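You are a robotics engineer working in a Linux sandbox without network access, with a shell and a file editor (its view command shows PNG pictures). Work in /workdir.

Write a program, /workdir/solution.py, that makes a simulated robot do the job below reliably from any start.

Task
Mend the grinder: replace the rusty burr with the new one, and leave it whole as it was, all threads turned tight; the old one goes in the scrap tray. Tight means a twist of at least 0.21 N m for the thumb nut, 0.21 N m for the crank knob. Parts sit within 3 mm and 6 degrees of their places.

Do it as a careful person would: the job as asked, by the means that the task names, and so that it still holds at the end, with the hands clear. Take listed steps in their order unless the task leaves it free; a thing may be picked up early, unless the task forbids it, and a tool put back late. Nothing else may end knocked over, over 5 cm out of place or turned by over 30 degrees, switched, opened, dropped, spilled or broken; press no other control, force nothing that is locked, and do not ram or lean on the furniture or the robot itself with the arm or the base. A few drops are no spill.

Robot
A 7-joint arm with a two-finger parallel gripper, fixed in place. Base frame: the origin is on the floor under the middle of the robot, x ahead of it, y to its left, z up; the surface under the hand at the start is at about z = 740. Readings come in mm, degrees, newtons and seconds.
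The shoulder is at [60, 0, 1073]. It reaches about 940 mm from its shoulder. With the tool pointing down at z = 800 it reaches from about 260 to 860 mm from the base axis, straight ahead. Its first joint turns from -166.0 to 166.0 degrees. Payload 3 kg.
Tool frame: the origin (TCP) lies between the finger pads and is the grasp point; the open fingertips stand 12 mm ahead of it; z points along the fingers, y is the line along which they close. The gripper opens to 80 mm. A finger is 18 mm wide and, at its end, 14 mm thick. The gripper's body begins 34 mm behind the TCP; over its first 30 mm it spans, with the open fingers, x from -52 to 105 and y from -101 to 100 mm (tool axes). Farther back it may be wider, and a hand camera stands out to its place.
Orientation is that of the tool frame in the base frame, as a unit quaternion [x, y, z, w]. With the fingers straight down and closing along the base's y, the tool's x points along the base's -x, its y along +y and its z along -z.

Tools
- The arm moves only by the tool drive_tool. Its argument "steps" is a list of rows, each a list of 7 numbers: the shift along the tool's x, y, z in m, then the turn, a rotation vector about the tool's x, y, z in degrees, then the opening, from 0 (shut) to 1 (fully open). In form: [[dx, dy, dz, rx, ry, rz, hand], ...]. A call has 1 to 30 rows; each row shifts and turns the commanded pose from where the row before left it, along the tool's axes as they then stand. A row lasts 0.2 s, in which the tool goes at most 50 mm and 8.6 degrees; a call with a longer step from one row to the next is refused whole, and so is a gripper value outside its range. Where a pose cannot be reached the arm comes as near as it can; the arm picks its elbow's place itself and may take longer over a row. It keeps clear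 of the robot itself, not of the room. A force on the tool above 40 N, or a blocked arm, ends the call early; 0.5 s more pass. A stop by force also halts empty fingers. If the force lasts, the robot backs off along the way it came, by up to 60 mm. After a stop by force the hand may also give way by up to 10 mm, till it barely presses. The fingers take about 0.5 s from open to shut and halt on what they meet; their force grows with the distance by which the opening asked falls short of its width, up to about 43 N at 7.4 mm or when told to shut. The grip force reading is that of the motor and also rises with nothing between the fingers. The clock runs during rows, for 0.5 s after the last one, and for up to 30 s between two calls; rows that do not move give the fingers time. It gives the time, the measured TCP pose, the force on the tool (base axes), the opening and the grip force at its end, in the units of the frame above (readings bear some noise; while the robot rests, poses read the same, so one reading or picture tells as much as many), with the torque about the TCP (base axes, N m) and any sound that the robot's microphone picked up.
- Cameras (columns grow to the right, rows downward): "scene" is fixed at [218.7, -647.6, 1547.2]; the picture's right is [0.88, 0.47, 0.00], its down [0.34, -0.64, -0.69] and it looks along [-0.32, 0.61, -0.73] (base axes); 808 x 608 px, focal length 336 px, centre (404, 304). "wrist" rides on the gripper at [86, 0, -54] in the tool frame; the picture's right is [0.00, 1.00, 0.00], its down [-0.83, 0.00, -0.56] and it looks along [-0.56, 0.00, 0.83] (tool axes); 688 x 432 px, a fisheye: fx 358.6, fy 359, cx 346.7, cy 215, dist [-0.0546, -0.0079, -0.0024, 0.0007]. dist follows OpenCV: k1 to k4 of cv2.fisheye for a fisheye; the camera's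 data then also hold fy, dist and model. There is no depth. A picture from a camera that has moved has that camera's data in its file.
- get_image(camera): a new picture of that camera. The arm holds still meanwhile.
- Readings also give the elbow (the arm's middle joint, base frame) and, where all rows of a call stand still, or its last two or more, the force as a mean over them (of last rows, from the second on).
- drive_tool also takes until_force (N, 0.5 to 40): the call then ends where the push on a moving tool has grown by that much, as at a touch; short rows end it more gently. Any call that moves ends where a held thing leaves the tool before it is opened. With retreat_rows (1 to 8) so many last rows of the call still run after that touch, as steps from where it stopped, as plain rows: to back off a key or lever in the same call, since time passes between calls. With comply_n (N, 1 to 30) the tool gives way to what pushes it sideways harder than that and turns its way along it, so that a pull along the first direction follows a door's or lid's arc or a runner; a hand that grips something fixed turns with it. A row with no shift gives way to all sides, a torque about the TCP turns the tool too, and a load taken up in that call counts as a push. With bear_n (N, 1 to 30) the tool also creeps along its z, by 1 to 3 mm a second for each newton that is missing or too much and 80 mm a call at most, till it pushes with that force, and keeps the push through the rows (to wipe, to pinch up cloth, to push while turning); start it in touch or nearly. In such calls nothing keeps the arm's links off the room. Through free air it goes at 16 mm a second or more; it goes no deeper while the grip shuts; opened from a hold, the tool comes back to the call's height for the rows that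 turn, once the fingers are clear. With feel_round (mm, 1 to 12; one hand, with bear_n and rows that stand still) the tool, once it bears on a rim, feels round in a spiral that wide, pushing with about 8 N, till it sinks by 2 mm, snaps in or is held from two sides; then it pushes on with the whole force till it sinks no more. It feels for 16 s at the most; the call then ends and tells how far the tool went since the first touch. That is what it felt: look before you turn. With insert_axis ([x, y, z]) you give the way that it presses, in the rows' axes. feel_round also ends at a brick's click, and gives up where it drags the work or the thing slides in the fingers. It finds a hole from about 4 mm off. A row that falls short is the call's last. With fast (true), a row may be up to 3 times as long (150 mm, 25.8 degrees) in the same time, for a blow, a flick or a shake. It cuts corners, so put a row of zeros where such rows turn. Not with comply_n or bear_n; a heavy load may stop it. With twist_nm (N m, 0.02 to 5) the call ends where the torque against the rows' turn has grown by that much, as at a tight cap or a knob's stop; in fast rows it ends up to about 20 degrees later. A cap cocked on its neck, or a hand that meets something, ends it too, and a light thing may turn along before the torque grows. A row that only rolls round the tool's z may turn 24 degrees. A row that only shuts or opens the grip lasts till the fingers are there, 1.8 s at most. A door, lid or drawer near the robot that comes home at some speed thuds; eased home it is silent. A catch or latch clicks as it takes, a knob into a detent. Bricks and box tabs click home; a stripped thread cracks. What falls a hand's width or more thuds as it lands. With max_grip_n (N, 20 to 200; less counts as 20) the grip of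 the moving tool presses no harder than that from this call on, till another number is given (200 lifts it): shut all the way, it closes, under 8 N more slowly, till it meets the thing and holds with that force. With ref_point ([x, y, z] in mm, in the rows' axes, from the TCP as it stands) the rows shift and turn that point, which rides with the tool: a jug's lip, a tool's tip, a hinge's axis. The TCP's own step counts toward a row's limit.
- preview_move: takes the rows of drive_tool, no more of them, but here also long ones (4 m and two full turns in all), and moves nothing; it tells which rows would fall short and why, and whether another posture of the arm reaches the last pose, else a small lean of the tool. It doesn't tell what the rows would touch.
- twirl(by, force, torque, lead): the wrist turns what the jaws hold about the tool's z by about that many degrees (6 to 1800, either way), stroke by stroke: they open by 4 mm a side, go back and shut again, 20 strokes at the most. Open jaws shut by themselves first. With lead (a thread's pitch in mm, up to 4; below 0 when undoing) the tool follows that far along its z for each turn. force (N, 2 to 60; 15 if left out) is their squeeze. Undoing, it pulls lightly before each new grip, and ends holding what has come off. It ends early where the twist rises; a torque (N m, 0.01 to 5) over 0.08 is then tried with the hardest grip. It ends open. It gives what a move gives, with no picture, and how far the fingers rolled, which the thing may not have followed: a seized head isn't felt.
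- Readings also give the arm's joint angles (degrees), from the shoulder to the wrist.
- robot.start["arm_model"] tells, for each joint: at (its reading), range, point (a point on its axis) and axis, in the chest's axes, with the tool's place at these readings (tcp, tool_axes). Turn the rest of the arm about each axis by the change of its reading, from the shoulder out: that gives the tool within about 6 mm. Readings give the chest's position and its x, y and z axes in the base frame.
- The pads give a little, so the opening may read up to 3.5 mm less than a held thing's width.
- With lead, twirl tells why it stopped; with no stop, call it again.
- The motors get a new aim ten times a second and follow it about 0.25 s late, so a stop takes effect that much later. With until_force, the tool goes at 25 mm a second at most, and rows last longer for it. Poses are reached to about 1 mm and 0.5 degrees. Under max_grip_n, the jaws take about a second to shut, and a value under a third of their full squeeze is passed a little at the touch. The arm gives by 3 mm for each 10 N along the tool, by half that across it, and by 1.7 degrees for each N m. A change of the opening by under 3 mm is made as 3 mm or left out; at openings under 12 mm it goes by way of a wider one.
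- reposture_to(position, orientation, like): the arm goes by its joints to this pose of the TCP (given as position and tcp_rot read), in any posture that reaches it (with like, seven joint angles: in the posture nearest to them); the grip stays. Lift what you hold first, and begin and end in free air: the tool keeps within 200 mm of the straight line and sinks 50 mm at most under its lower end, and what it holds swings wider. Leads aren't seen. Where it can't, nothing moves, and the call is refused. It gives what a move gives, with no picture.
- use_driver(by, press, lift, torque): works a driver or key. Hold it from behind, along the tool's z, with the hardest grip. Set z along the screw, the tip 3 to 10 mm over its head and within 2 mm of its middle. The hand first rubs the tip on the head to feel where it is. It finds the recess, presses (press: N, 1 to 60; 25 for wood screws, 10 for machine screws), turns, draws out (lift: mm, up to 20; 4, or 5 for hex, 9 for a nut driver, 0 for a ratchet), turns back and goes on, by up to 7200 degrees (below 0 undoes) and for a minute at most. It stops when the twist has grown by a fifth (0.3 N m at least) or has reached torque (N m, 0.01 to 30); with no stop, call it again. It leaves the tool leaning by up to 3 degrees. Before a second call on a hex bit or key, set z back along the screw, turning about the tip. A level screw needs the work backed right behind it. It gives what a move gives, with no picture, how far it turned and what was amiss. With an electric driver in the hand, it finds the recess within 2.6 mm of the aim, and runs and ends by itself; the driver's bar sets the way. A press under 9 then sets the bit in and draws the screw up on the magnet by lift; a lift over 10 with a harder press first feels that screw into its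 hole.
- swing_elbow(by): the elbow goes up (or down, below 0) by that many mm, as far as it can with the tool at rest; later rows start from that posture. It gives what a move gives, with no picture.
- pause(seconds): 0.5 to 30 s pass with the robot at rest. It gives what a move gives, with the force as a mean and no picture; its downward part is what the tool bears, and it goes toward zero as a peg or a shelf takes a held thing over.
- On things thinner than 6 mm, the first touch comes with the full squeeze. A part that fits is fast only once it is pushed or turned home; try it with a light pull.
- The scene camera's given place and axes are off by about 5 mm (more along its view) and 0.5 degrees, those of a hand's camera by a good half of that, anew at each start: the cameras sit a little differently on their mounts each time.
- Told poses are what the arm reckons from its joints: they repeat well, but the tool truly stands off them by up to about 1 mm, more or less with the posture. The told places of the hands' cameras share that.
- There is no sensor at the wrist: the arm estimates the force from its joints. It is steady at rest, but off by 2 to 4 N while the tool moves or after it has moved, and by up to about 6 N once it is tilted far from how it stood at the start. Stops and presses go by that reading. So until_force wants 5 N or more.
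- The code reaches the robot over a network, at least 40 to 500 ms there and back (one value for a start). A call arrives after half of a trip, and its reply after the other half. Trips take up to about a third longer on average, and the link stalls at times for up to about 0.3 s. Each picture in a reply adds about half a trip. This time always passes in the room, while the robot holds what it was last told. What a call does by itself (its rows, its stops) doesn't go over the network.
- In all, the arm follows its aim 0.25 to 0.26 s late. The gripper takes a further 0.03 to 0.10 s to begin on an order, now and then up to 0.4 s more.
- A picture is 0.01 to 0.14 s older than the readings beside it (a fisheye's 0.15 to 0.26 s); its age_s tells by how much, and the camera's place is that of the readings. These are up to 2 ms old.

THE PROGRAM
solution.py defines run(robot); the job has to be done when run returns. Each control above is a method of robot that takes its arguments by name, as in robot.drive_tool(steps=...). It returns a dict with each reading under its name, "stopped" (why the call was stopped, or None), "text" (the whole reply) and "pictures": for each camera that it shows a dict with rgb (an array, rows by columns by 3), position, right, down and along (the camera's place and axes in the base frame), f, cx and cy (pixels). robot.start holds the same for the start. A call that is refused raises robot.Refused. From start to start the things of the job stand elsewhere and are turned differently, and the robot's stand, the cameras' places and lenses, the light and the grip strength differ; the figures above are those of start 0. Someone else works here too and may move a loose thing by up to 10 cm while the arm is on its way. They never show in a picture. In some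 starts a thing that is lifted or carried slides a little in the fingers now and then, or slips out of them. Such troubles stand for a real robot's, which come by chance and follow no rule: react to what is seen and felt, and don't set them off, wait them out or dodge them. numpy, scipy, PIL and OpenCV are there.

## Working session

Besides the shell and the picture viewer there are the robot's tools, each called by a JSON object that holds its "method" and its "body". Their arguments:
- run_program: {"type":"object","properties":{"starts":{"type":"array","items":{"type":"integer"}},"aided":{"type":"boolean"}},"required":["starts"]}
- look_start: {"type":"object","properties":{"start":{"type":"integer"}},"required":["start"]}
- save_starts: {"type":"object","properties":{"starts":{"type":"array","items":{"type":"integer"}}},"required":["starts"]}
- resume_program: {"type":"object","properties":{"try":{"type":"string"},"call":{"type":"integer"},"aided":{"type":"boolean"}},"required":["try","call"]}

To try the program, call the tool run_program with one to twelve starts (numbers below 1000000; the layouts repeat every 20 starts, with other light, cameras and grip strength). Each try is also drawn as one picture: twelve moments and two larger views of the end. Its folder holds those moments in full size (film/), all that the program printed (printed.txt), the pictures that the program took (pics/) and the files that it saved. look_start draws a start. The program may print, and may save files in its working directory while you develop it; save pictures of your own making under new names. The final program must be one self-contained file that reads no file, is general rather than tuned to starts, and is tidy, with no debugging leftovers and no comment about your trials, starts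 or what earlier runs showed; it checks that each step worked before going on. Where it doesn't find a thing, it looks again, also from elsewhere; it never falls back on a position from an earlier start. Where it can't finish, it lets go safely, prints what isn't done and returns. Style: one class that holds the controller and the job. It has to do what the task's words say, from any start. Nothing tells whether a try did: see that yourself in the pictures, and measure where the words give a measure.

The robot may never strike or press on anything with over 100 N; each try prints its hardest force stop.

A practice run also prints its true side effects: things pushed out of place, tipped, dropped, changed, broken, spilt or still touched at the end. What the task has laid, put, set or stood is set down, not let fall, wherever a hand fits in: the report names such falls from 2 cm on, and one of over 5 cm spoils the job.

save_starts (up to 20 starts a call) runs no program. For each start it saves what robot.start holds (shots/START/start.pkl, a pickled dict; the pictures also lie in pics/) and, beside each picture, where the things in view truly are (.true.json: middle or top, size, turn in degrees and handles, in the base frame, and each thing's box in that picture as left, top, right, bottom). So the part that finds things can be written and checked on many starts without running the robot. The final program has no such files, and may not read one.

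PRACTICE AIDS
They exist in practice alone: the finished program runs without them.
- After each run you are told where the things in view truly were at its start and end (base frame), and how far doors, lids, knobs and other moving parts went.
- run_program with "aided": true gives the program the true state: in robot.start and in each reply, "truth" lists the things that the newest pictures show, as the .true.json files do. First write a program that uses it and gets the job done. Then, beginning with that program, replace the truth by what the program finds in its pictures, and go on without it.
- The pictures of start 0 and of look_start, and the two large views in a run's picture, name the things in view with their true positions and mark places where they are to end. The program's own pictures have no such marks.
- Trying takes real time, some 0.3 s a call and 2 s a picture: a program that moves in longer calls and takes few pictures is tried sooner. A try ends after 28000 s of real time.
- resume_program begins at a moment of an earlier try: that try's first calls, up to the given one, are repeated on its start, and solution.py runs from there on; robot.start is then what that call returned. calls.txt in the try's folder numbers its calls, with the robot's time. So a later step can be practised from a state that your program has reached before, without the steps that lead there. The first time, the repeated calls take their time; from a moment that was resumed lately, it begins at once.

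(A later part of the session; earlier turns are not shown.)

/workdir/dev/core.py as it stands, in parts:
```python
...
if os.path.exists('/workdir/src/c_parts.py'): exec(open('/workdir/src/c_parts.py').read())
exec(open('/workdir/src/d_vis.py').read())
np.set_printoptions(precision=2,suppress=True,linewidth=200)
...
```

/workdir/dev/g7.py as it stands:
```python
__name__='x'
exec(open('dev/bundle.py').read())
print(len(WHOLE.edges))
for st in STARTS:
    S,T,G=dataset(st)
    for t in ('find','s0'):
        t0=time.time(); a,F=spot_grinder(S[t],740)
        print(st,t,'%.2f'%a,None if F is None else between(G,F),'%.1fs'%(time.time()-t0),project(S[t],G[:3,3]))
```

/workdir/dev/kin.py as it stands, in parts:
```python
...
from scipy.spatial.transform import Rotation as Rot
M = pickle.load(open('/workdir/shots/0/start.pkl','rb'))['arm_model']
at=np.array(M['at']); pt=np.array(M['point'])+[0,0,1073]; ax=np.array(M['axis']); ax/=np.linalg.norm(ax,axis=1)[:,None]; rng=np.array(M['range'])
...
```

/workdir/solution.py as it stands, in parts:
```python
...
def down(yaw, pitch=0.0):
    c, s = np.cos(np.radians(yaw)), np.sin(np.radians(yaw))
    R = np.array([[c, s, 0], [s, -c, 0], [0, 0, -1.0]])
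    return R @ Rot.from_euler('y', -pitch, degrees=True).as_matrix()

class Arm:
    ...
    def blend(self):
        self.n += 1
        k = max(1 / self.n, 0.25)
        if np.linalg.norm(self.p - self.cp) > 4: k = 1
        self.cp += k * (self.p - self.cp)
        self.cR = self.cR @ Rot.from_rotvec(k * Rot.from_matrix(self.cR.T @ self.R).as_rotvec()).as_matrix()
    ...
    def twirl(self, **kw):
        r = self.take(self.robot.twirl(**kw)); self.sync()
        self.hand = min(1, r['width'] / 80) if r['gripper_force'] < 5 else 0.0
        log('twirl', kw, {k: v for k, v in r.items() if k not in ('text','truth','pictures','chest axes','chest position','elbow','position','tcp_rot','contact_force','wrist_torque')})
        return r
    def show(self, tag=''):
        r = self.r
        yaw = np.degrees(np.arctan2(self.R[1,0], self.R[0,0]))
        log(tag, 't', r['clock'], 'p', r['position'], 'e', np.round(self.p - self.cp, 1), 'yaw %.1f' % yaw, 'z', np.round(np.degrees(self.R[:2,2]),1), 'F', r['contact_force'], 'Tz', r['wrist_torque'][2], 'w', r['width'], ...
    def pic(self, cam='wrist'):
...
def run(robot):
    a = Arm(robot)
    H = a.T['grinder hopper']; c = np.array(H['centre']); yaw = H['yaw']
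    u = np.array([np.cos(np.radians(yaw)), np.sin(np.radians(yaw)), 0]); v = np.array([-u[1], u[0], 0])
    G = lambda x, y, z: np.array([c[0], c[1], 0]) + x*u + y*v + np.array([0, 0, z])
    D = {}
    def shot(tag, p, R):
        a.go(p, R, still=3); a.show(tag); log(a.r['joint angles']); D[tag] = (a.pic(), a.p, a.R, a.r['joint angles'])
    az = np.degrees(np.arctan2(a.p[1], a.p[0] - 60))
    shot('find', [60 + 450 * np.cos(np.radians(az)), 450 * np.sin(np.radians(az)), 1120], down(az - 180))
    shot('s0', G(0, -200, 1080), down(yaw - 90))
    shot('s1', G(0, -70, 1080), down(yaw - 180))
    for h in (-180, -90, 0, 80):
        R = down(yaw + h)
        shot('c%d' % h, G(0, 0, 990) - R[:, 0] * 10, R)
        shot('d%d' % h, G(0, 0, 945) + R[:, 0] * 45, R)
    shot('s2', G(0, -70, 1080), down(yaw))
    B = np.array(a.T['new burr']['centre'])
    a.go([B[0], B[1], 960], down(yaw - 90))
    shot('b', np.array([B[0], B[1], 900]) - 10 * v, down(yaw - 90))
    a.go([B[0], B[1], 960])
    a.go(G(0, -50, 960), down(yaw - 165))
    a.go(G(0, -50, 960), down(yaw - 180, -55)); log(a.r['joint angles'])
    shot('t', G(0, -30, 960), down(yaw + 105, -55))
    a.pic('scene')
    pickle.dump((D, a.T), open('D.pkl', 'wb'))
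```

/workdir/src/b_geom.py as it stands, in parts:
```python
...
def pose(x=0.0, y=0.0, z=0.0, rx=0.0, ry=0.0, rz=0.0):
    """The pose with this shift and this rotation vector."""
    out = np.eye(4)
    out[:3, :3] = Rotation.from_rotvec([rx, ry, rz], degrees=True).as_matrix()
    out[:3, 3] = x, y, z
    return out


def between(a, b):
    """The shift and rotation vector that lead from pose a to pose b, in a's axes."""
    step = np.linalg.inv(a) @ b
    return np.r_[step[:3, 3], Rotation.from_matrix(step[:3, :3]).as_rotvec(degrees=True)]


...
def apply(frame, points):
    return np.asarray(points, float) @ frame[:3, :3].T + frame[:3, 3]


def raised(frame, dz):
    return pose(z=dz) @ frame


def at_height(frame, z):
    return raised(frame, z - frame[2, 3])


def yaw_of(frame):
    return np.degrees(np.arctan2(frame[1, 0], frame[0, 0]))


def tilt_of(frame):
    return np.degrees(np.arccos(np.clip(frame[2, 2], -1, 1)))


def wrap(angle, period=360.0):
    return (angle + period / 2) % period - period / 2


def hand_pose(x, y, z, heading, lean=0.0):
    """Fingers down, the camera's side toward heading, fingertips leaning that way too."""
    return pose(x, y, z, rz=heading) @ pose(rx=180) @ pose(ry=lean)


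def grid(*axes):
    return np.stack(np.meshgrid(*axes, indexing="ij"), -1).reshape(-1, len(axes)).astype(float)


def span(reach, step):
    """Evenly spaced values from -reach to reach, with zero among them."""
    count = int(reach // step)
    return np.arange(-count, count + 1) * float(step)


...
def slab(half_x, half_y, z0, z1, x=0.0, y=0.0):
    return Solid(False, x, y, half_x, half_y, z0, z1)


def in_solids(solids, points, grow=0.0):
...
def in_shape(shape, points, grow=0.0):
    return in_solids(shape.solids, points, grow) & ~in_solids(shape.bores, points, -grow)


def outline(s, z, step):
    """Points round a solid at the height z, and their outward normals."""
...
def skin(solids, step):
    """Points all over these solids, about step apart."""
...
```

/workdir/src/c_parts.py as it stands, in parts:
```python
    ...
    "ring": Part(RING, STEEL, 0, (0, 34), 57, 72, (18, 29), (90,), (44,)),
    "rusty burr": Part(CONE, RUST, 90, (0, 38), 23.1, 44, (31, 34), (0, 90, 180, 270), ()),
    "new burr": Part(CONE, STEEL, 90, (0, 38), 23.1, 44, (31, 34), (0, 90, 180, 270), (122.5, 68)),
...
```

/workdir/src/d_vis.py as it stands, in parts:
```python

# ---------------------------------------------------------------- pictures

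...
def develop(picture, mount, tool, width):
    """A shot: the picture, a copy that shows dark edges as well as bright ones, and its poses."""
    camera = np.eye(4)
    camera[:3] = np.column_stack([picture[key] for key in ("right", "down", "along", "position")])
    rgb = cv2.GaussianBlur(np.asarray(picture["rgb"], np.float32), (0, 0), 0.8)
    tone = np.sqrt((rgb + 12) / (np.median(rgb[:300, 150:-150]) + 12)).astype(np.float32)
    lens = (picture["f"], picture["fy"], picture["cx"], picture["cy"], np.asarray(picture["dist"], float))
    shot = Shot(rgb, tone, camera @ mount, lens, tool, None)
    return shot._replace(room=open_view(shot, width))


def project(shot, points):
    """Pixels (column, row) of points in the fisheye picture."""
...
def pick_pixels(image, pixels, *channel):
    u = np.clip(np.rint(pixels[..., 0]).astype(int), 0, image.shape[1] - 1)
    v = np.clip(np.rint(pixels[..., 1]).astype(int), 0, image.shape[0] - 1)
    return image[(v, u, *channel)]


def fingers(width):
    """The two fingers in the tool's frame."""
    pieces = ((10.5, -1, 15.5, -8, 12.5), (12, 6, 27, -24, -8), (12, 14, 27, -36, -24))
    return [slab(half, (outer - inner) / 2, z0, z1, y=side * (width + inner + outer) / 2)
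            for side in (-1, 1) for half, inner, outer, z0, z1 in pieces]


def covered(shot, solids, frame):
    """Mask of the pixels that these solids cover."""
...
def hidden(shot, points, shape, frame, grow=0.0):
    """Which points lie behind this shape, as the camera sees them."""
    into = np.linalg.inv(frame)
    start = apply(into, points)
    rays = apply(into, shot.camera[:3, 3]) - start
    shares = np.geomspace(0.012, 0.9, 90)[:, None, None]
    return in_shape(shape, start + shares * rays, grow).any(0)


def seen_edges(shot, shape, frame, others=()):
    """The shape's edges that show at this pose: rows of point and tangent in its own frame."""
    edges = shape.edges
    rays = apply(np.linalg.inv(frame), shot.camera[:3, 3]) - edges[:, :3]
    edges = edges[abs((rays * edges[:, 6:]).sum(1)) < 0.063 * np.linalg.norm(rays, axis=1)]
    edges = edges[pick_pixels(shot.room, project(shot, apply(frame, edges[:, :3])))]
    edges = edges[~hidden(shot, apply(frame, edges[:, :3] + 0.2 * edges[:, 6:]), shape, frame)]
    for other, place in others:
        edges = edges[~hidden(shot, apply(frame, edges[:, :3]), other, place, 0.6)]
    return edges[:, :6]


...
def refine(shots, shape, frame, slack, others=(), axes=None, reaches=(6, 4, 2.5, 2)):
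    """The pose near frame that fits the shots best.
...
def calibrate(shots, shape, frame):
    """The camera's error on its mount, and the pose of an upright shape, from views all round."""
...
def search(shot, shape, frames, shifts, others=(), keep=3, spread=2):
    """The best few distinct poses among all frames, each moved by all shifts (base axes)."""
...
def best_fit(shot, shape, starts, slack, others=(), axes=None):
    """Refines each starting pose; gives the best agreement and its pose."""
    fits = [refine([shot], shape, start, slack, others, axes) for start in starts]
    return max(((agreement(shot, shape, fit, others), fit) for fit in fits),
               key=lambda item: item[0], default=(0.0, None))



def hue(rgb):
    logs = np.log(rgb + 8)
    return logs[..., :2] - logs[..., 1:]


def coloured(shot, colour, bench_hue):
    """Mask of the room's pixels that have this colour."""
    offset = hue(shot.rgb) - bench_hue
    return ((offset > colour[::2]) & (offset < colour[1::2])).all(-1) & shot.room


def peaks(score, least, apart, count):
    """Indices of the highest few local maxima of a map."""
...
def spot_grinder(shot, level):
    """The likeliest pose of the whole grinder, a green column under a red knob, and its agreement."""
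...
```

```bash
cd /workdir && python3 - <<'EOF'
s=open('src/d_vis.py').read()
a=s.index("    shares = np.geomspace"); b=s.index("def seen_edges")
s=s[:a]+'''    behind = np.zeros(len(points), bool)
    for s in shape.solids:
        half_x, half_y = (max(s.a, s.b),) * 2 if s.is_round else (s.a, s.b)
        box = np.array([[[s.x - half_x, s.y - half_y, s.z0]], [[s.x + half_x, s.y + half_y, s.z1]]])
        walls = (box + [[[-grow]], [[grow]]] - start) / (rays + 1e-9)
        enter, leave = np.maximum(walls.min(0).max(1), 0.012), np.minimum(walls.max(0).min(1), 1)
        cross = np.flatnonzero((enter < leave) & ~behind)
        if len(cross):
            inside = start[cross] + np.linspace(enter[cross] + 1e-4, leave[cross] - 1e-4, 16)[..., None] * rays[cross]
            behind[cross] = in_shape(shape._replace(solids=[s]), inside, grow).any(0)
    return behind


'''+s[b:]
open('src/d_vis.py','w').write(s)
EOF
sed -i 's/for st in STARTS:/for st in STARTS[:3]:/' dev/g7.py; python3 dev/g7.py
cat > src/e_arm.py <<'EOF'


# ---------------------------------------------------------------- the arm's ways

HAND = skin([slab(26, 101, -100, -34), slab(13, 21, -80, -42, x=-39), slab(22, 15, -92, -47, x=89),
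             slab(25, 10, -105, -70, x=45), rod(46, -260, -105)], 12)
WRIST = skin([rod(62, -65, 0)], 25)
LEANING_BEARING = 100.0


def course_of(hand, shoulder):
    """A hand's pose as range, azimuth, height, bearing (heading less azimuth) and lean.

    The bearing is unwrapped within what the last joint allows.
    """
    x, y = hand[:2, 3] - shoulder[:2]
    azimuth, heading = np.degrees([np.arctan2(y, x), np.arctan2(hand[0, 1], -hand[1, 1])])
    lean = np.degrees(np.arctan2(hand[2, 0], -hand[2, 2]))
    least = -30 if lean > 40 else 40
    return np.array([np.hypot(x, y), azimuth, hand[2, 3], (heading - azimuth - least) % 360 + least, lean])


def hand_at(course, shoulder):
    reach, azimuth, z, bearing, lean = course
    x, y = shoulder[:2] + reach * np.array([np.cos(np.radians(azimuth)), np.sin(np.radians(azimuth))])
    return hand_pose(x, y, z, azimuth + bearing, lean)


def wrist_of(hand, shoulder):
    """About where the wrist joint is when the elbow stands high."""
    root = apply(hand, [0, 0, -207])
    outward = (root - shoulder) * [1, 1, 0]
    to_elbow = shoulder + 200 * outward / np.linalg.norm(outward) + [0, 0, 250] - root
    across = to_elbow - (to_elbow @ hand[:3, 2]) * hand[:3, 2]
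    return root + 88 * across / np.linalg.norm(across)


def reachable(hand, shoulder):
    """Whether the arm holds this pose well within its joints' ranges."""
    bearing, lean = course_of(hand, shoulder)[3:]
    turnable = 8 < bearing < 140 if lean > 40 else 68 < bearing < 378
    return turnable and 310 < np.linalg.norm(wrist_of(hand, shoulder) - shoulder) < 700


def eased(count):
    """Shares of a way for about count even steps, starting and ending gently."""
    steps = np.r_[0.4, np.ones(int(np.ceil(count))), 0.4] if count > 2 else np.ones(int(np.ceil(count)))
    return np.cumsum(steps) / steps.sum()


def line(start, goal, pace=30.0):
    step = between(start, goal)
    count = max(np.linalg.norm(step[:3]) / pace, np.linalg.norm(step[3:]) / 8, 0.1)
    return [blend(start, goal, share) for share in eased(count)]


def sweep(start, goal, shoulder):
    """Poses round the shoulder from start to goal.

    The hand leans over or rights itself only while it points sideways, which keeps the wrist high.
    """
    first, last = course_of(start, shoulder), course_of(goal, shoulder)
    stops = [first, last]
    if (first[4] > 40) != (last[4] > 40):
        reach, azimuth, z = (first[:3] + last[:3]) / 2
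        stops[1:1] = [np.array([np.clip(reach, 480, 620), azimuth, z, LEANING_BEARING, end[4]]) for end in stops]
    way = [hand_at(first, shoulder)]
    for a, b in zip(stops, stops[1:]):
        reach, azimuth, _, bearing, lean = b - a
        count = max(np.hypot(reach, max(a[0], b[0]) * np.radians(azimuth)) / 36, np.hypot(azimuth + bearing, lean) / 8)
        way += [hand_at(a + share * (b - a), shoulder) for share in eased(count + 0.01)]
    return way


def roll(hand, angle):
    """Poses that turn the hand about its own axis, clockwise from above."""
    count = int(np.ceil(abs(angle) / 23.5))
    return [hand @ pose(rz=angle * (k + 1) / count) for k in range(count)]


def grip_on(part, frame, heading, lean):
    """The hand's pose for gripping an upright part."""
    leaning = lean > 40
    x, y, z = frame[:3, 3] + [0, 0, part.heights[int(leaning)]]
    return hand_pose(x, y, z, heading) @ pose(x=-4 * leaning, ry=lean)


def pad_axes(hand):
    """Level axes at the grasp point, with y along the line on which the fingers close."""
    return hand @ pose(ry=-np.degrees(np.arctan2(hand[2, 0], -hand[2, 2])))
EOF
cat > src/f_job.py <<'EOF'


# ---------------------------------------------------------------- controller and job

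CELL = 5
MAP_STEPS = span(700, CELL)
ON_BENCH = np.array([4, 4, 0.4, 0.01, 0.01, 8])


class Mender:
    """Drives the arm, keeps track of where things are, and does the job.

    A step that goes wrong raises RuntimeError; it is then tried afresh from what the camera shows.
    """

    def __init__(self, robot):
        self.robot = robot
        self.shoulder = np.add(robot.start["chest position"], robot.start["arm_model"]["point"][0])
        self.note(robot.start)
        self.aim, self.opening = self.tool, 80.0
        self.mount = np.eye(4)
        self.grinder = self.bench_hue = self.bare = self.backdrop = None
        self.at = {}
        self.holding = self.held = None

    # ------------------------------------------------------------ moving

    def note(self, reading):
        self.reading = reading
        self.tool = pose(*reading["position"], *Rotation.from_quat(reading["tcp_rot"]).as_rotvec(degrees=True))

    def drive(self, way, **options):
        """Goes through pairs of pose and opening; tells whether it got to the end."""
        for first in range(0, len(way), 30):
            rows = []
            for goal, opening in way[first:first + 30]:
                step = between(self.aim, goal)
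                rows.append(np.round([*step[:3] / 1000, *step[3:], opening / 80], 7).tolist())
                self.aim, self.opening = goal, opening
            self.note(self.robot.drive_tool(steps=rows, **options))
            if self.reading["stopped"]:
                self.aim = self.tool
            if self.holding and self.reading["width"] < 5:
                name, self.holding = self.holding, None
                self.at[name] = self.tool @ self.held
                raise RuntimeError(f"the {name} slipped out of the fingers")
            if self.reading["stopped"]:
                return False
        return True

    def move(self, poses, **options):
        """Goes through free air and comes to rest.  The aim follows what is read, so errors don't add up."""
        if not self.drive([(goal, self.opening) for goal in poses + poses[-1:] * 2], **options):
            raise RuntimeError("the hand was stopped on its way")
        if np.linalg.norm(between(self.aim, self.tool)) > 4:
            self.aim = self.tool
            raise RuntimeError("the hand fell short of its goal")
        self.aim = blend(self.aim, self.tool, 0.3)

    def press(self, goal, pace=5.0, **options):
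        """Goes toward a pose that may lie in touch; gives by how much the hand stays above it."""
        self.drive([(step, self.opening) for step in line(self.aim, goal, pace) + [goal]], **options)
        return self.tool[2, 3] - goal[2, 3]

    def jaws(self, opening, **options):
        self.drive([(self.aim, opening)] * 2, **options)

    def travel(self, goal):
        """Goes straight up, across over everything that is known, and straight down."""
        way = sweep(self.aim, goal, self.shoulder)
        height = max(self.aim[2, 3], goal[2, 3])
        if self.backdrop is not None:
            tops = self.tops()
            height = max(height, *(step[2, 3] + 14 - self.headroom(step, tops) for step in way))
        way = [at_height(step, height) for step in way]
        self.move(line(self.aim, way[0]) + way + way[-1:] + line(way[-1], goal))
        if abs(self.reading["joint angles"][2]) > 15 and tilt_of(goal) > 170:
            self.note(self.robot.swing_elbow(by=200))
            self.aim = self.tool
            self.move([goal])

    # ------------------------------------------------------------ what is where

    def seat(self, name):
        x, z = PARTS[name].seat
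        return self.grinder @ pose(x, 0, z)

    def things(self, *but):
        """Shapes and poses of all that stands about, but for the named parts and the held one."""
        loose = [(PARTS[name].shape, frame) for name, frame in self.at.items() if name not in (*but, self.holding)]
        return [(BASE, self.grinder)] + loose

    def cells(self, points):
        steps = (apply(np.linalg.inv(self.grinder), points)[..., :2] - MAP_STEPS[0]) / CELL
        return tuple(np.clip(np.rint(steps).astype(int), 0, len(MAP_STEPS) - 1).T)

    def map_points(self, height=0.0):
        return apply(self.grinder, grid(MAP_STEPS, MAP_STEPS, [height])).reshape(len(MAP_STEPS), -1, 3)

    def tops(self, *but):
        """Map of the heights of things, widened a little; zero over bare bench."""
        tops = self.backdrop.copy()
        for shape, frame in self.things(*but):
            points = apply(frame, shape.edges[:, :3])
            np.maximum.at(tops, self.cells(points), points[:, 2])
        return ndimage.maximum_filter(tops, 5)

    def headroom(self, hand, tops, opening=None):
        """How far the hand, the wrist and the load stay above the map's things."""
        jaws = skin(fingers(self.reading["width"] if opening is None else opening), 12)
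        load = [apply(self.held, PARTS[self.holding].shape.edges[::3, :3])] if self.holding else []
        points = np.vstack([apply(hand, np.vstack([HAND, jaws, *load])), WRIST + wrist_of(hand, self.shoulder)])
        return (points[:, 2] - tops[self.cells(points)]).min()

    def over_grinder(self, x, y, z, turn, lean=0.0):
        return self.grinder @ hand_pose(x, y, z, turn, lean)

    def within_reach(self, hand):
        course = course_of(hand, self.shoulder)
        return hand_at([np.clip(course[0], 380, 720), *course[1:]], self.shoulder)

    # ------------------------------------------------------------ looking

    def shoot(self):
        picture = self.robot.get_image(camera="wrist")["pictures"]["wrist"]
        return develop(picture, self.mount, self.tool, self.reading["width"])

    def look_from(self, hand):
        self.travel(hand)
        return self.shoot()

    def find_grinder(self):
        azimuth = course_of(self.tool, self.shoulder)[1]
        for swing in (0, -35, 35, -70, 70, -105, 105):
            view = hand_at([450, np.clip(azimuth + swing, -120, 120), 1120, 180, 0], self.shoulder)
            sure, self.grinder = spot_grinder(self.look_from(view), 740)
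            if sure > 0.55:
                return
        raise RuntimeError("the grinder is not to be seen")

    def survey(self):
        """Measures the grinder and the camera's mount, maps the bench, and finds the loose things."""
        self.find_grinder()
        high = [self.within_reach(self.over_grinder(0, y, 340, turn)) for y, turn in ((-200, -90), (-70, 0), (-70, 180))]
        near = [self.over_grinder(*view) for view in ((0, -10, 250, 75), (40, 0, 215, 0), (0, 0, 225, 0, 35),
                                                      (0, -40, 215, -90), (-40, 0, 215, 180), (0, 0, 225, 180, 35))]
        shots = [self.look_from(view) for view in high[:2] + near + high[2:]]
        rough = refine(shots, WHOLE, self.grinder, [9, 9, 9, 0.01, 0.01, 5], reaches=(20, 12))
        self.mount, self.grinder, shots = calibrate(shots, WHOLE, rough)
        if np.mean([agreement(shot, WHOLE, self.grinder) for shot in shots]) < 0.5:
            raise RuntimeError("the pictures of the grinder don't agree")
        self.at = {name: self.seat(name) for name in STRIP}
        self.map_bench(shots)
        for name in ("tray", "new burr"):
            if not any(self.spot(name, shot) for shot in shots[:2] + shots[-1:]):
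                self.hunt(name)

    def map_bench(self, shots):
        """Notes where bare wood is.  What stands behind the grinder counts as a tall board leaning back."""
        nearby = apply(self.grinder, outline(rod(140, 0, 1), 0, 5)[0])
        self.bench_hue = np.median([hue(pick_pixels(shot.rgb, project(shot, nearby))) for shot in shots[:2]], (0, 1))
        points = self.map_points()
        wood, red = ([pick_pixels(coloured(shot, colour, self.bench_hue), project(shot, points)) for shot in shots]
                     for colour in (WOOD, RED))
        plate = in_solids([slab(95, 70, -1, 1)], apply(np.linalg.inv(self.grinder), points))
        self.bare = ~ndimage.binary_opening(~np.any(wood + [np.sum(red, 0) > 2, plate], 0), np.ones((9, 9)))
        depth = CELL * np.cumsum(~self.bare & (MAP_STEPS > 0), axis=1)
        self.backdrop = np.where(depth > 0, self.grinder[2, 3] + np.minimum(15 + 2.2 * depth, 270), 0)

    def spot(self, name, shot):
        """Looks for a thing all over the bench in one shot."""
        part, others = PARTS[name], self.things(name)
        mask = coloured(shot, part.colour, self.bench_hue) | (shot.rgb[..., 1] > 240)
        for shape, frame in others:
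            mask &= ~covered(shot, shape.solids, frame)
        body = part.shape.solids[0]
        score = pick_pixels(mask & shot.room, project(shot, self.map_points(body.z1))) * self.bare
        score = ndimage.gaussian_filter(score.astype(float), 0.7 * body.a / CELL)
        fits = [(0.0, None)]
        for cell in peaks(score, 0.12, 6, 4):
            frames = [pose(*self.map_points()[cell], rz=yaw) for yaw in range(0, part.period or 1, 10)]
            starts = search(shot, part.shape, frames, grid(span(30, 2), span(30, 2), [0]), others, keep=2)
            fits.append(best_fit(shot, part.shape, starts, ON_BENCH, others))
        sure, frame = max(fits, key=lambda fit: fit[0])
        if sure > 0.55:
            self.at[name] = frame
        return sure > 0.55

    def hunt(self, name):
        """Looks for a thing from one high place after another."""
        places = [(0, -200, -90), (0, -50, 180), (0, -50, 0), (-300, -150, -90), (300, -150, -90)]
        views = [self.over_grinder(x, y, 300, turn) for x, y, turn in places]
        if name in self.at:
            x, y, _ = apply(np.linalg.inv(self.grinder), self.at[name][:3, 3])
            views.insert(0, self.over_grinder(x, y - 50, 200, -90))
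        if not any(self.spot(name, self.look_from(self.within_reach(view))) for view in views):
            raise RuntimeError(f"the {name} is not to be seen")

    def confirm(self, name, shots, slack=ON_BENCH):
        """Measures a part about where it is thought to be; tells whether it is there."""
        shape, others = PARTS[name].shape, self.things(name)
        frame = refine(shots, shape, self.at[name], slack, others)
        there = agreement(shots[-1], shape, frame, others) > 0.42
        if there:
            self.at[name] = frame
        return there

    def check_hold(self, shot):
        """Measures the held part between the fingers; gives how far it has shifted and tipped."""
        shape, others, axes = PARTS[self.holding].shape, self.things(), pad_axes(self.tool)
        before = self.tool @ self.held
        sure, frame = best_fit(shot, shape, [before], [0.5, 0.3, 0.1, 0.1, 0.2, 5], others, axes)
        tipped = [axes @ pose(ry=tip) @ np.linalg.inv(axes) @ frame for tip in span(20, 4)]
        slides = grid(span(10, 0.7), [0], span(10, 0.7)) @ axes[:3, :3].T
        starts = search(shot, shape, tipped, slides, others)
        slid_sure, slid = best_fit(shot, shape, [frame] + starts, [2, 0.3, 2, 0.5, 4, 5], others, axes)
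        if slid_sure > sure + 0.12:
            frame = slid
        self.held = np.linalg.inv(self.tool) @ frame
        change = between(before, frame)
        return np.linalg.norm(change[:3]), np.linalg.norm(change[3:5])

    # ------------------------------------------------------------ gripping

    def seat_grips(self, name):
        """The hand's poses for a part in its seat, best first."""
        part, seat = PARTS[name], self.seat(name)
        yaw = yaw_of(seat)
        if part.thread:
            return [grip_on(part, seat, yaw + (0 if part.seat[0] > 0 else 180), 0)]
        if len(part.heights) == 1:
            return [grip_on(part, seat, yaw + turn, 0) for turn in part.turns]
        azimuth = course_of(seat, self.shoulder)[1]
        return [grip_on(part, seat, yaw + 90 + np.clip(wrap(azimuth + 20 - yaw - 90), -20, 22), LEAN)]

    def free_grip(self, name, choices):
        """The first pair of heading and lean with which the hand has room to grip a loose part."""
        tops = self.tops(name)
        for heading, lean in choices:
            hand = grip_on(PARTS[name], self.at[name], heading, lean)
            if reachable(hand, self.shoulder) and self.headroom(hand, tops, PARTS[name].opening) > 4:
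                return heading, lean
        return None

    def reach_for(self, name, hand):
        """Brings the open fingers round a part, measuring it from above and again when there."""
        part = PARTS[name]
        onto = np.linalg.inv(self.at[name]) @ hand
        slack = ON_BENCH * [1, 1, 1, 1, 1, 1 if part.period else 1e-4]
        self.opening = part.opening
        view = raised(hand, 55) @ pose(x=-45 * (tilt_of(hand) > 170))
        shots = [self.look_from(raised(view, max(0, 14 - self.headroom(view, self.tops(), part.opening))))]
        if self.confirm(name, shots, slack):
            hand = self.at[name] @ onto
            above = at_height(hand, self.aim[2, 3])
            self.move(line(self.aim, above) + [above] + line(above, raised(hand, 28)))
            self.move(line(self.aim, hand), until_force=12)
            if self.confirm(name, shots + [self.shoot()], slack * [1, 1, 5, 1, 1, 1]):
                self.move([self.at[name] @ onto])
                return
        raise RuntimeError(f"the {name} is not where it was")

    def close_on(self, name):
        self.jaws(0, max_grip_n=40)
        if abs(self.reading["width"] - PARTS[name].width) > 2.5:
            raise RuntimeError(f"the fingers missed the {name}")
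        self.holding, self.held = name, np.linalg.inv(self.tool) @ self.at[name]

    def let_go(self):
        name, self.holding = self.holding, None
        self.at[name] = self.tool @ self.held
        self.jaws(PARTS[name].opening)

    def pick(self, name, choices):
        """Takes a part off the bench with the first grip that there is room for, if any."""
        grip = self.free_grip(name, choices)
        if grip:
            self.reach_for(name, grip_on(PARTS[name], self.at[name], *grip))
            self.close_on(name)
        return bool(grip)

    def pick_from_above(self, name):
        part, heading = PARTS[name], yaw_of(pad_axes(self.aim))
        turns = part.turns if len(part.heights) == 1 else ANY_TURN
        headings = sorted((yaw_of(self.at[name]) + turn for turn in turns), key=lambda h: abs(wrap(h - heading)))
        if not self.pick(name, [(h, lean) for lean in (0, 15, 30) for h in headings]):
            raise RuntimeError(f"the hand has no room to grip the {name}")

    # ------------------------------------------------------------ setting down

    def upright_hand(self, point, heading):
        """The hand's pose that stands the held part upright on a point."""
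        hand = np.linalg.inv(self.held)
        return pose(*point, rz=heading - yaw_of(pad_axes(hand))) @ hand

    def free_spot(self, next_turn=None):
        """The hand's pose for standing the held part on bare bench, well apart from all else.

        With next_turn, the leaning hand can take it again there at that turn from its x.
        """
        part, tops, points = PARTS[self.holding], self.tops(), self.map_points()
        room = CELL * ndimage.distance_transform_edt(self.bare & (tops == 0))
        ranges = np.linalg.norm(points[..., :2] - self.shoulder[:2], axis=2)
        cost = np.linalg.norm(points - self.grinder[:3, 3], axis=2) + 0.5 * abs(ranges - 560) - 3 * np.minimum(room, 85)
        leaning = tilt_of(self.held) < 140
        for i, j in sorted(np.argwhere(room[::4, ::4] > 40) * 4, key=lambda cell: cost[tuple(cell)]):
            azimuth = course_of(pose(*points[i, j]), self.shoulder)[1]
            if next_turn is not None:
                turn = yaw_of(pad_axes(np.linalg.inv(self.held))) - next_turn
                bearings = [turn + bearing for bearing in (45, 30, 65, 90, 120)]
            else:
                bearings = (35, 55, 80) if leaning else (course_of(self.aim, self.shoulder)[3], 180, 120, 240)
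            for bearing in bearings:
                hand = self.upright_hand(points[i, j], azimuth + bearing)
                stand = hand @ self.held
                hands = [hand] if next_turn is None else [hand, grip_on(part, stand, yaw_of(stand) + next_turn, LEAN)]
                if (room[self.cells(apply(stand, part.shape.edges[::5, :3]))].min() > 35
                        and all(reachable(h, self.shoulder) and self.headroom(h, tops, 80) > 15 for h in hands)):
                    return hand
        raise RuntimeError(f"there is no room to set the {self.holding} down")

    def set_down(self, hand):
        """Lowers the held part till it stands, lets go and looks at it."""
        name = self.holding
        point, heading = (hand @ self.held)[:3, 3], yaw_of(pad_axes(hand))
        self.check_hold(self.look_from(raised(hand, 25)))
        hand = self.upright_hand(point, heading)
        self.move(line(self.aim, raised(hand, 20)) + line(raised(hand, 20), raised(hand, 5), 8))
        if not any(self.press(raised(hand, -depth), 3) > 1 for depth in (2, 4, 6, 8)):
            raise RuntimeError(f"the {name} found nothing to stand on")
        self.let_go()
        self.at[name] = pose(*self.at[name][:3, 3], rz=yaw_of(self.at[name]))
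        self.move(line(self.aim, raised(hand, 55), 20))
        if not self.confirm(name, [self.shoot()]):
            raise RuntimeError(f"the {name} did not stay where it was put")

    # ------------------------------------------------------------ threads

    def stroke_span(self, name):
        """The hand's pose at the clockwise end of its room round a threaded part, and that room."""
        hand = self.seat_grips(name)[0]
        bearing = course_of(hand, self.shoulder)[3]
        room = 46 if PARTS[name].seat[0] else 360
        low, high = max(bearing - room, 70), min(bearing + room, 350)
        return bearing - low, high - low

    def stroke(self, hand, turn, opening, push=0.0, **options):
        """Opens, goes back to the pose hand, grips and turns; gives the twist that is left on the hand."""
        back = course_of(self.aim, self.shoulder)[3] - course_of(hand, self.shoulder)[3]
        way = [(step, opening) for step in [self.aim, hand @ pose(rz=-back), *roll(hand @ pose(rz=-back), back)]]
        way += [(step, 0) for step in [hand, raised(hand, -push), *roll(raised(hand, -push), turn)]]
        if not (self.drive(way[:-len(roll(hand, turn))], **options) if len(way) > 30 else True):
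            raise RuntimeError("the hand was stopped in a stroke")
        if not self.drive(way[-len(roll(hand, turn)):] if len(way) > 30 else way, **options):
            raise RuntimeError("the hand was stopped in a stroke")
        return self.reading["wrist_torque"][2]

    def unscrew(self, name):
        """Undoes the part between the open fingers till it follows a light pull."""
        part = PARTS[name]
        to_end, room = self.stroke_span(name)
        hand, hold = self.aim @ pose(rz=to_end), np.linalg.inv(self.aim) @ self.at[name]
        left = part.thread - between(self.seat(name), self.at[name])[2]
        for turned in np.arange(0, 360 * (part.thread + 4), room):
            self.stroke(raised(hand, min(turned / 360, left)), -room, part.opening, max_grip_n=40)
            if abs(self.reading["width"] - part.width) > 2.5:
                raise RuntimeError(f"the fingers missed the {name}")
            if turned + room > 360 * left:
                rest = self.aim
                if self.press(raised(rest, 3)) > -1 and self.press(raised(rest, 5)) > -1.2:
                    self.holding, self.held = name, hold
                    return
                self.press(rest)
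        raise RuntimeError(f"the {name} does not come off")

    def tighten(self, name):
        """Runs the part down its thread, and turns on in short steps till the twist is well over what is asked."""
        part = PARTS[name]
        to_end, room = self.stroke_span(name)
        hand = self.aim @ pose(rz=to_end - room)
        left = between(self.seat(name), self.at[name])[2]
        turned, twists = 0.0, []
        while turned < 360 * (part.thread + 4):
            steps = int(np.ceil(room / 32)) if turned + room > 360 * (left - 1) else 1
            for step in range(steps):
                if step == 0:
                    self.stroke(raised(hand, -min(turned / 360, left)), room / steps, part.opening,
                                2 if turned < 540 else 0.6, max_grip_n=40)
                elif not self.drive([(goal, 0) for goal in roll(self.aim, room / steps)]):
                    raise RuntimeError("the hand was stopped in a stroke")
                if abs(self.reading["width"] - part.width) > 2.5:
                    raise RuntimeError(f"the fingers missed the {name}")
                turned += room / steps
                twists.append(self.reading["wrist_torque"][2])
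                if len(twists) > 4 and np.mean(twists[-4:]) - np.clip(np.median(twists), -0.1, 0.05) > 0.36:
                    self.jaws(part.opening)
                    return
        raise RuntimeError(f"the {name} does not get tight")

    # ------------------------------------------------------------ the job

    def take_off(self, name):
        part = PARTS[name]
        self.reach_for(name, self.seat_grips(name)[0])
        if part.thread:
            self.unscrew(name)
        else:
            self.close_on(name)
            self.move(line(self.aim, raised(self.aim, 20), 8), until_force=20)
        self.move(line(self.aim, raised(self.aim, self.clear_height(name) - (self.aim @ self.held)[2, 3]), 12))
        self.check_hold(self.shoot())
        self.set_down(self.free_spot())

    def clear_height(self, name):
        """The height at which a part's foot is free of its shaft or stud."""
        return self.grinder[2, 3] + (78 if PARTS[name].seat[0] else 148) + 12

    def fetch(self, name):
        """Takes a part off the bench with a grip that fits at the grinder, moving it first if need be."""
        part = PARTS[name]
        if len(part.heights) == 1:
            return self.pick_from_above(name)
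        turn = yaw_of(pad_axes(self.seat_grips(name)[0])) - yaw_of(self.grinder)
        for _ in range(3):
            if self.pick(name, [(yaw_of(self.at[name]) + turn + extra - 90, LEAN) for extra in part.turns]):
                return
            self.pick_from_above(name)
            self.set_down(self.free_spot(turn))
        raise RuntimeError(f"the hand has no room to grip the {name}")

    def line_up(self, name):
        """From one picture of part and grinder, the hand's pose that has the held part in its seat."""
        shot = self.shoot()
        slide, tip = self.check_hold(shot)
        if slide > 3 or tip > 4:
            raise RuntimeError(f"the {name} slid in the fingers")
        others = self.things()[1:] + [(PARTS[name].shape, self.tool @ self.held)]
        grinder = refine([shot], BASE, self.grinder, [1, 1, 0.02, 0.01, 0.01, 0.2], others, reaches=(4, 2.5, 2))
        return self.seated_hand(name, grinder @ np.linalg.inv(self.grinder) @ self.seat(name))

    def seated_hand(self, name, seat):
        """The hand's pose that has the held part in the seat, turned as suits the hand best."""
        period = PARTS[name].period
        hand = seat @ np.linalg.inv(self.held)
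        turn = min((wrap(yaw_of(pad_axes(grip)) - yaw_of(pad_axes(hand))) for grip in self.seat_grips(name)), key=abs)
        return seat @ pose(rz=turn - (wrap(turn, period) if period else 0)) @ np.linalg.inv(self.held)

    def feel_in(self, hand):
        """Moves a part that bears on a rim round in a small spiral; gives the pose at which it sank."""
        axes = pad_axes(hand)
        wiggle = 0.7 if self.holding == "hopper" else 3.0
        for radius in (0.8, 1.5, 2.2, 3.0):
            angles = np.linspace(0, 2 * np.pi, int(8 + 4 * radius))
            way = [axes @ pose(radius * np.cos(a), radius * np.sin(a), rz=wiggle * np.sin(3 * a)) for a in angles]
            self.drive([(step @ np.linalg.inv(axes) @ hand, 0) for step in way])
            if self.press(hand) < 1.3:
                return pose(*(self.tool - hand)[:2, 3]) @ hand
        raise RuntimeError(f"the {self.holding} does not go on")

    def put_on(self, name):
        part, seat = PARTS[name], self.seat(name)
        self.fetch(name)
        self.travel(raised(self.seated_hand(name, seat), self.clear_height(name) - seat[2, 3]))
        home = self.line_up(name)
        for rim in part.rims:
            over = rim - part.seat[1]
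            level = at_height(home, self.aim[2, 3])
            self.move(line(self.aim, level) + line(level, raised(home, over + 4), 10), until_force=12)
            home = self.line_up(name)
            self.move([raised(home, over + 2.5)])
            if self.press(raised(home, over - 3), 3) > 1.3:
                home = at_height(self.feel_in(raised(home, over - 3)), home[2, 3])
        end = raised(home, part.thread)
        if self.aim[2, 3] > end[2, 3] + 4:
            self.press(raised(end, 3), 10, until_force=14)
        if self.press(raised(end, -2), 3) > 4:
            raise RuntimeError(f"the {name} does not go home")
        self.let_go()
        if part.thread:
            self.at[name] = at_height(home @ self.held, self.at[name][2, 3])
            self.move([grip_on(part, self.at[name], yaw_of(self.seat_grips(name)[0]), 0)])
            self.tighten(name)
        self.check_seat(name)

    def check_seat(self, name):
        self.at[name] = self.seat(name)
        self.move(line(self.aim, raised(self.aim, 55), 20))
        seen = self.confirm(name, [self.shoot()], [2, 2, 2, 1, 1, 5 if PARTS[name].period else 1e-3])
        error = between(self.seat(name), self.at[name])
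        if not seen or np.linalg.norm(error[:3]) > 2.5 or np.linalg.norm(error[3:]) > 5:
            raise RuntimeError(f"the {name} does not sit right")

    def scrap(self, name):
        self.pick_from_above(name)
        tray = self.at["tray"]
        azimuth, tops = course_of(tray, self.shoulder)[1], self.tops()
        for x, bearing in product((0, -25, 25), range(90, 375, 15)):
            hand = self.upright_hand(apply(tray, [x, 0, 4]), azimuth + bearing)
            if reachable(hand, self.shoulder) and self.headroom(hand, tops, PARTS[name].opening) > 4:
                return self.set_down(hand)
        raise RuntimeError("the hand has no room over the tray")

    def work(self):
        self.survey()
        for name in STRIP:
            self.take_off(name)
        for name in BUILD:
            self.put_on(name)
        self.scrap("rusty burr")


def run(robot):
    Mender(robot).work()
EOF
cat > dev/debug.py <<'EOF'


# ---- development only
import pickle, time, traceback
np.set_printoptions(precision=2, suppress=True, linewidth=200)
_LOG = open('log.txt', 'w'); _REC = []; _TRUTH = {}
def log(*a): print(*a, file=_LOG); _LOG.flush()
def _truth(r):
    tr = r.get('truth')
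    if tr:
        _TRUTH.clear()
        for t in tr:
            if 'centre' in t: _TRUTH.setdefault(t['name'], []).append(t)
_TN = {'knob': 'crank knob', 'crank': 'grinder crank', 'bridge': 'bearing bridge', 'right nut': 'thumb nut', 'left nut': 'thumb nut', 'hopper': 'grinder hopper', 'ring': 'ring burr', 'tray': 'scrap tray'}
_TC = {'knob': (0,0,10), 'crank': (0,39.6,28), 'bridge': (0,0,8.75), 'right nut': (0,0,7.5), 'left nut': (0,0,7.5), 'hopper': (0,0,22.5), 'ring': (0,0,13), 'tray': (0,0,12.5)}
def _err(name, F):
    ts = _TRUTH.get(_TN.get(name, name))
    if not ts or F is None: return ''
    c = apply(F, _TC.get(name, (0, 0, 15))); t = min(ts, key=lambda t: np.linalg.norm(c - t['centre']))
    return 'ERR %s yaw %.1f/%s tilt %.1f/%s' % (np.round(c - t['centre'], 1), yaw_of(F), t['yaw'], tilt_of(F), t['tilt'])
class _Spy:
    def __init__(s, robot): s.r = robot; s.start = robot.start; s.Refused = robot.Refused; s.n = 0; s.t = 0
    def __getattr__(s, k):
        def call(**kw):
            s.n += 1
            r = getattr(s.r, k)(**kw); _truth(r); s.t = r.get('clock', s.t)
            if r.get('stopped'): log('  #%d STOPPED' % s.n, r['stopped'][:170], r.get('contact_force'), r.get('width'))
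            if r.get('sound'): log('  #%d SOUND' % s.n, r['sound'])
            if k == 'swing_elbow': log('  #%d swing' % s.n, r['joint angles'])
            return r
        return call
_agree = agreement; _AG = []
def agreement(*a, **k):
    v = _agree(*a, **k); _AG.append(v); return v
def _wrap(name, before=None, after=None):
    f = getattr(Mender, name, None)
    if f is None: return
    def g(self, *a, **k):
        if before: before(self, *a)
        n = len(_AG); r = f(self, *a, **k)
        if after: after(self, r, np.array(_AG[n:]), *a)
        return r
    setattr(Mender, name, g)
def _G(s, F): return np.round(between(s.grinder, F)[:3])
for _n in ('take_off', 'put_on', 'scrap', 'hunt', 'recover', 'stand_up'):
    _wrap(_n, lambda s, *a, n=_n: log('== %s %s #%d t=%.0f cpu=%.0f' % (n, a, s.robot.n, s.robot.t, time.process_time())))
_wrap('survey', None, lambda s, r, ag: log('survey mount', between(np.eye(4), s.mount), between(np.eye(4), s.grinder), _err('hopper', s.at['hopper'])))
_wrap('spot', None, lambda s, r, ag, name, *a: log('  spot', name, r, np.sort(ag)[::-1][:6], _err(name, s.at.get(name))))
_wrap('confirm', None, lambda s, r, ag, name, *a: log('  #%d confirm' % s.robot.n, name, r, ag, _G(s, s.at[name]), _err(name, s.at[name])))
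_wrap('check_hold', None, lambda s, r, ag, *a: log('  #%d hold' % s.robot.n, np.array(r), ag[:2], ag[2:].max(initial=0).round(2), 'w', s.reading['width'], _err(s.holding, s.tool @ s.held)))
_wrap('press', None, lambda s, r, ag, goal, *a: log('  #%d press %.1f' % (s.robot.n, r), (s.tool - goal)[:2, 3], s.reading['contact_force'], 'foot %.1f' % ((s.tool @ s.held)[2, 3] - s.grinder[2, 3]) if s.holding else ''))
_wrap('close_on', None, lambda s, r, ag, *a: log('  #%d closed' % s.robot.n, s.reading['width'], s.reading['gripper_force'], course_of(s.tool, s.shoulder).round(), np.round(s.reading['joint angles'])))
_wrap('feel_in', lambda s, *a: log('  FEEL', s.holding))
_TW = []
_wrap('drive', None, lambda s, r, ag, *a: _TW.append((s.reading['wrist_torque'][2], s.reading['width'])))
_wrap('tighten', lambda s, *a: _TW.clear(), lambda s, r, ag, name: log('  twists', name, ' '.join('%.2f' % t for t, w in _TW), '| w', [w for t, w in _TW[-7:]]))
def _rec(s, r, ag): _REC.append(dict(n=s.robot.n, tool=s.tool, width=s.reading['width'], mount=s.mount, at=dict(s.at), grinder=s.grinder, holding=s.holding, held=s.held, truth=dict(_TRUTH)))
_wrap('shoot', None, _rec)
def run(robot):
    m = Mender(_Spy(robot))
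    try: m.work()
    except Exception: log(traceback.format_exc()[-900:]); print(traceback.format_exc()[-200:])
    log('END #%d t=%.0f cpu=%.0f' % (m.robot.n, m.robot.t, time.process_time()))
    pickle.dump(dict(rec=_REC, bare=m.bare, backdrop=m.backdrop, hue=m.bench_hue, shoulder=m.shoulder), open('rec.pkl', 'wb'))
EOF
cat > dev/mk.sh <<'EOF'
cd /workdir; cat src/[a-f]_*.py > solution.py; [ "$1" = final ] || cat dev/debug.py $1 >> solution.py; python3 -m py_compile solution.py; rm -rf __pycache__; wc -l solution.py
EOF
sh dev/mk.sh
```

```text
14422
0 find 0.77 [ 0.65  2.47  0.53 -0.    0.    0.15] 2.3s [146.57 161.21]
0 s0 0.76 [ 0.72  1.17  1.33 -0.   -0.    0.19] 2.1s [346.7  226.58]
1 find 0.81 [ 4.07  0.83  1.82 -0.   -0.    0.26] 2.3s [95.46 67.76]
1 s0 0.77 [ 3.89 -1.93 -0.02 -0.   -0.    0.41] 2.5s [347.08 226.22]
3 find 0.80 [-3.02  0.11  6.16 -0.    0.   -0.57] 2.4s [593.08 139.3 ]
3 s0 0.76 [-1.67 -2.76  3.35 -0.    0.   -0.63] 2.7s [346.92 225.73]
1143 solution.py
```

{"method": "run_program", "body": {"starts": [0,5,13], "aided": true}}

```text
start 0: the program ran to its end; ended at 563 s after 241 calls; force stops 0; side effects: none; picture: runs/016_start0/film.png
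truly, at the start (base frame, mm): new burr middle [660.0, 313.0, 755.0], turned -158.0 degrees; ring burr middle [550.0, 409.0, 787.0], turned -45.0 degrees; grinder hopper middle [550.0, 409.0, 822.0], turned -45.0 degrees; bearing bridge middle [550.0, 409.0, 854.0], turned -45.0 degrees; grinder crank middle [578.0, 437.0, 890.0], turned -45.0 degrees; thumb nut middle [503.0, 455.0, 814.0], turned -45.0 degrees; thumb nut middle [597.0, 362.0, 814.0], turned -45.0 degrees; crank knob middle [550.0, 409.0, 884.0], turned -45.0 degrees; scrap tray top [424.0, 678.0, 744.0], turned -153.0 degrees; scrap tray middle [424.0, 678.0, 752.0], turned -63.0 degrees
truly, at the end (base frame, mm): new burr middle [660.0, 313.0, 755.0], turned -158.0 degrees; ring burr middle [281.0, 394.0, 753.0], turned 36.0 degrees; grinder hopper middle [481.0, 168.0, 762.0], turned -29.0 degrees; bearing bridge middle [367.0, 478.0, 749.0], turned -27.0 degrees; grinder crank middle [614.0, 229.0, 768.0], turned -62.0 degrees; thumb nut middle [437.0, 522.0, 747.0], turned 18.0 degrees; thumb nut middle [394.0, 365.0, 747.0], turned -7.0 degrees; crank knob middle [452.0, 282.0, 750.0], turned 33.0 degrees; rusty burr middle [550.0, 409.0, 793.0], turned -45.0 degrees; scrap tray top [424.0, 678.0, 744.0], turned -153.0 degrees; leaflet middle [829.0, 509.0, 873.0], turned -51.0 degrees; scrap tray middle [424.0, 678.0, 752.0], turned -63.0 degrees
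 ~~~~~~~~~~~~~~^^^^^^^^^^^^^^^^^^^^^^^^^^^^^^^^
  File "solution.py", line 827, in reach_for
    raise RuntimeError(f"the {name} is not where it was")
RuntimeError: the rusty burr is not where it was

start 5: the program ran to its end; ended at 631 s after 232 calls; force stops 0; side effects: none; picture: runs/016_start5/film.png
truly, at the start (base frame, mm): new burr middle [392.0, -187.0, 755.0], turned 34.0 degrees; ring burr middle [578.0, -100.0, 787.0], turned -90.0 degrees; grinder hopper middle [578.0, -100.0, 822.0], turned -90.0 degrees; bearing bridge middle [578.0, -100.0, 854.0], turned -90.0 degrees; grinder crank middle [617.0, -100.0, 890.0], turned -90.0 degrees; thumb nut middle [578.0, -34.0, 814.0], turned -90.0 degrees; thumb nut middle [578.0, -166.0, 814.0], turned -90.0 degrees; crank knob middle [578.0, -100.0, 884.0], turned -90.0 degrees; scrap tray top [552.0, 211.0, 744.0], turned -167.0 degrees; scrap tray middle [552.0, 211.0, 752.0], turned -77.0 degrees
truly, at the end (base frame, mm): new burr middle [392.0, -187.0, 755.0], turned 34.0 degrees; ring burr middle [438.0, -41.0, 753.0], turned -51.0 degrees; grinder hopper middle [478.0, -361.0, 762.0], turned -85.0 degrees; bearing bridge middle [678.0, 80.0, 749.0], turned -168.0 degrees; grinder crank middle [424.0, -179.0, 768.0], turned -172.0 degrees; thumb nut middle [678.0, -280.0, 747.0], turned -43.0 degrees; thumb nut middle [577.0, 61.0, 747.0], turned 104.0 degrees; crank knob middle [558.0, -281.0, 750.0], turned -28.0 degrees; rusty burr middle [578.0, -100.0, 793.0], turned -90.0 degrees; scrap tray top [552.0, 211.0, 744.0], turned -167.0 degrees; leaflet middle [869.0, 39.0, 873.0], turned -93.0 degrees; scrap tray middle [552.0, 211.0, 752.0], turned -77.0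 degrees
 ~~~~~~~~~~~~~~^^^^^^^^^^^^^^^^^^^^^^^^^^^^^^^^
  File "solution.py", line 827, in reach_for
    raise RuntimeError(f"the {name} is not where it was")
RuntimeError: the rusty burr is not where it was

start 13: the program ran to its end; ended at 656 s after 248 calls; force stops 0; side effects: none; picture: runs/016_start13/film.png
truly, at the start (base frame, mm): new burr middle [231.0, 820.0, 755.0], turned 149.0 degrees; ring burr middle [200.0, 678.0, 787.0], turned 0.0 degrees; grinder hopper middle [200.0, 678.0, 822.0], turned 0.0 degrees; bearing bridge middle [200.0, 678.0, 854.0], turned 0.0 degrees; grinder crank middle [200.0, 717.0, 890.0], turned 0.0 degrees; thumb nut middle [134.0, 678.0, 814.0], turned 0.0 degrees; thumb nut middle [266.0, 678.0, 814.0], turned 0.0 degrees; crank knob middle [200.0, 678.0, 884.0], turned 0.0 degrees; rusty burr middle [200.0, 678.0, 793.0], turned 0.0 degrees; scrap tray top [-3.0, 724.0, 744.0], turned -51.0 degrees
truly, at the end (base frame, mm): new burr middle [231.0, 820.0, 755.0], turned 149.0 degrees; ring burr middle [41.0, 458.0, 753.0], turned 28.0 degrees; grinder crank middle [90.0, 561.0, 768.0], turned 54.0 degrees; thumb nut middle [-41.0, 537.0, 747.0], turned 69.0 degrees; thumb nut middle [381.0, 639.0, 747.0], turned 13.0 degrees; rusty burr middle [200.0, 678.0, 793.0], turned 0.0 degrees; scrap tray top [-3.0, 724.0, 744.0], turned -51.0 degrees; scrap tray middle [-3.0, 724.0, 752.0], turned 39.0 degrees; leaflet middle [186.0, 1022.0, 873.0], turned 1.0 degrees
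 ~~~~~~~~~~~~~~^^^^^^^^^^^^^^^^^^^^^^^^^^^^^^^^
  File "solution.py", line 827, in reach_for
    raise RuntimeError(f"the {name} is not where it was")
RuntimeError: the rusty burr is not where it was
```

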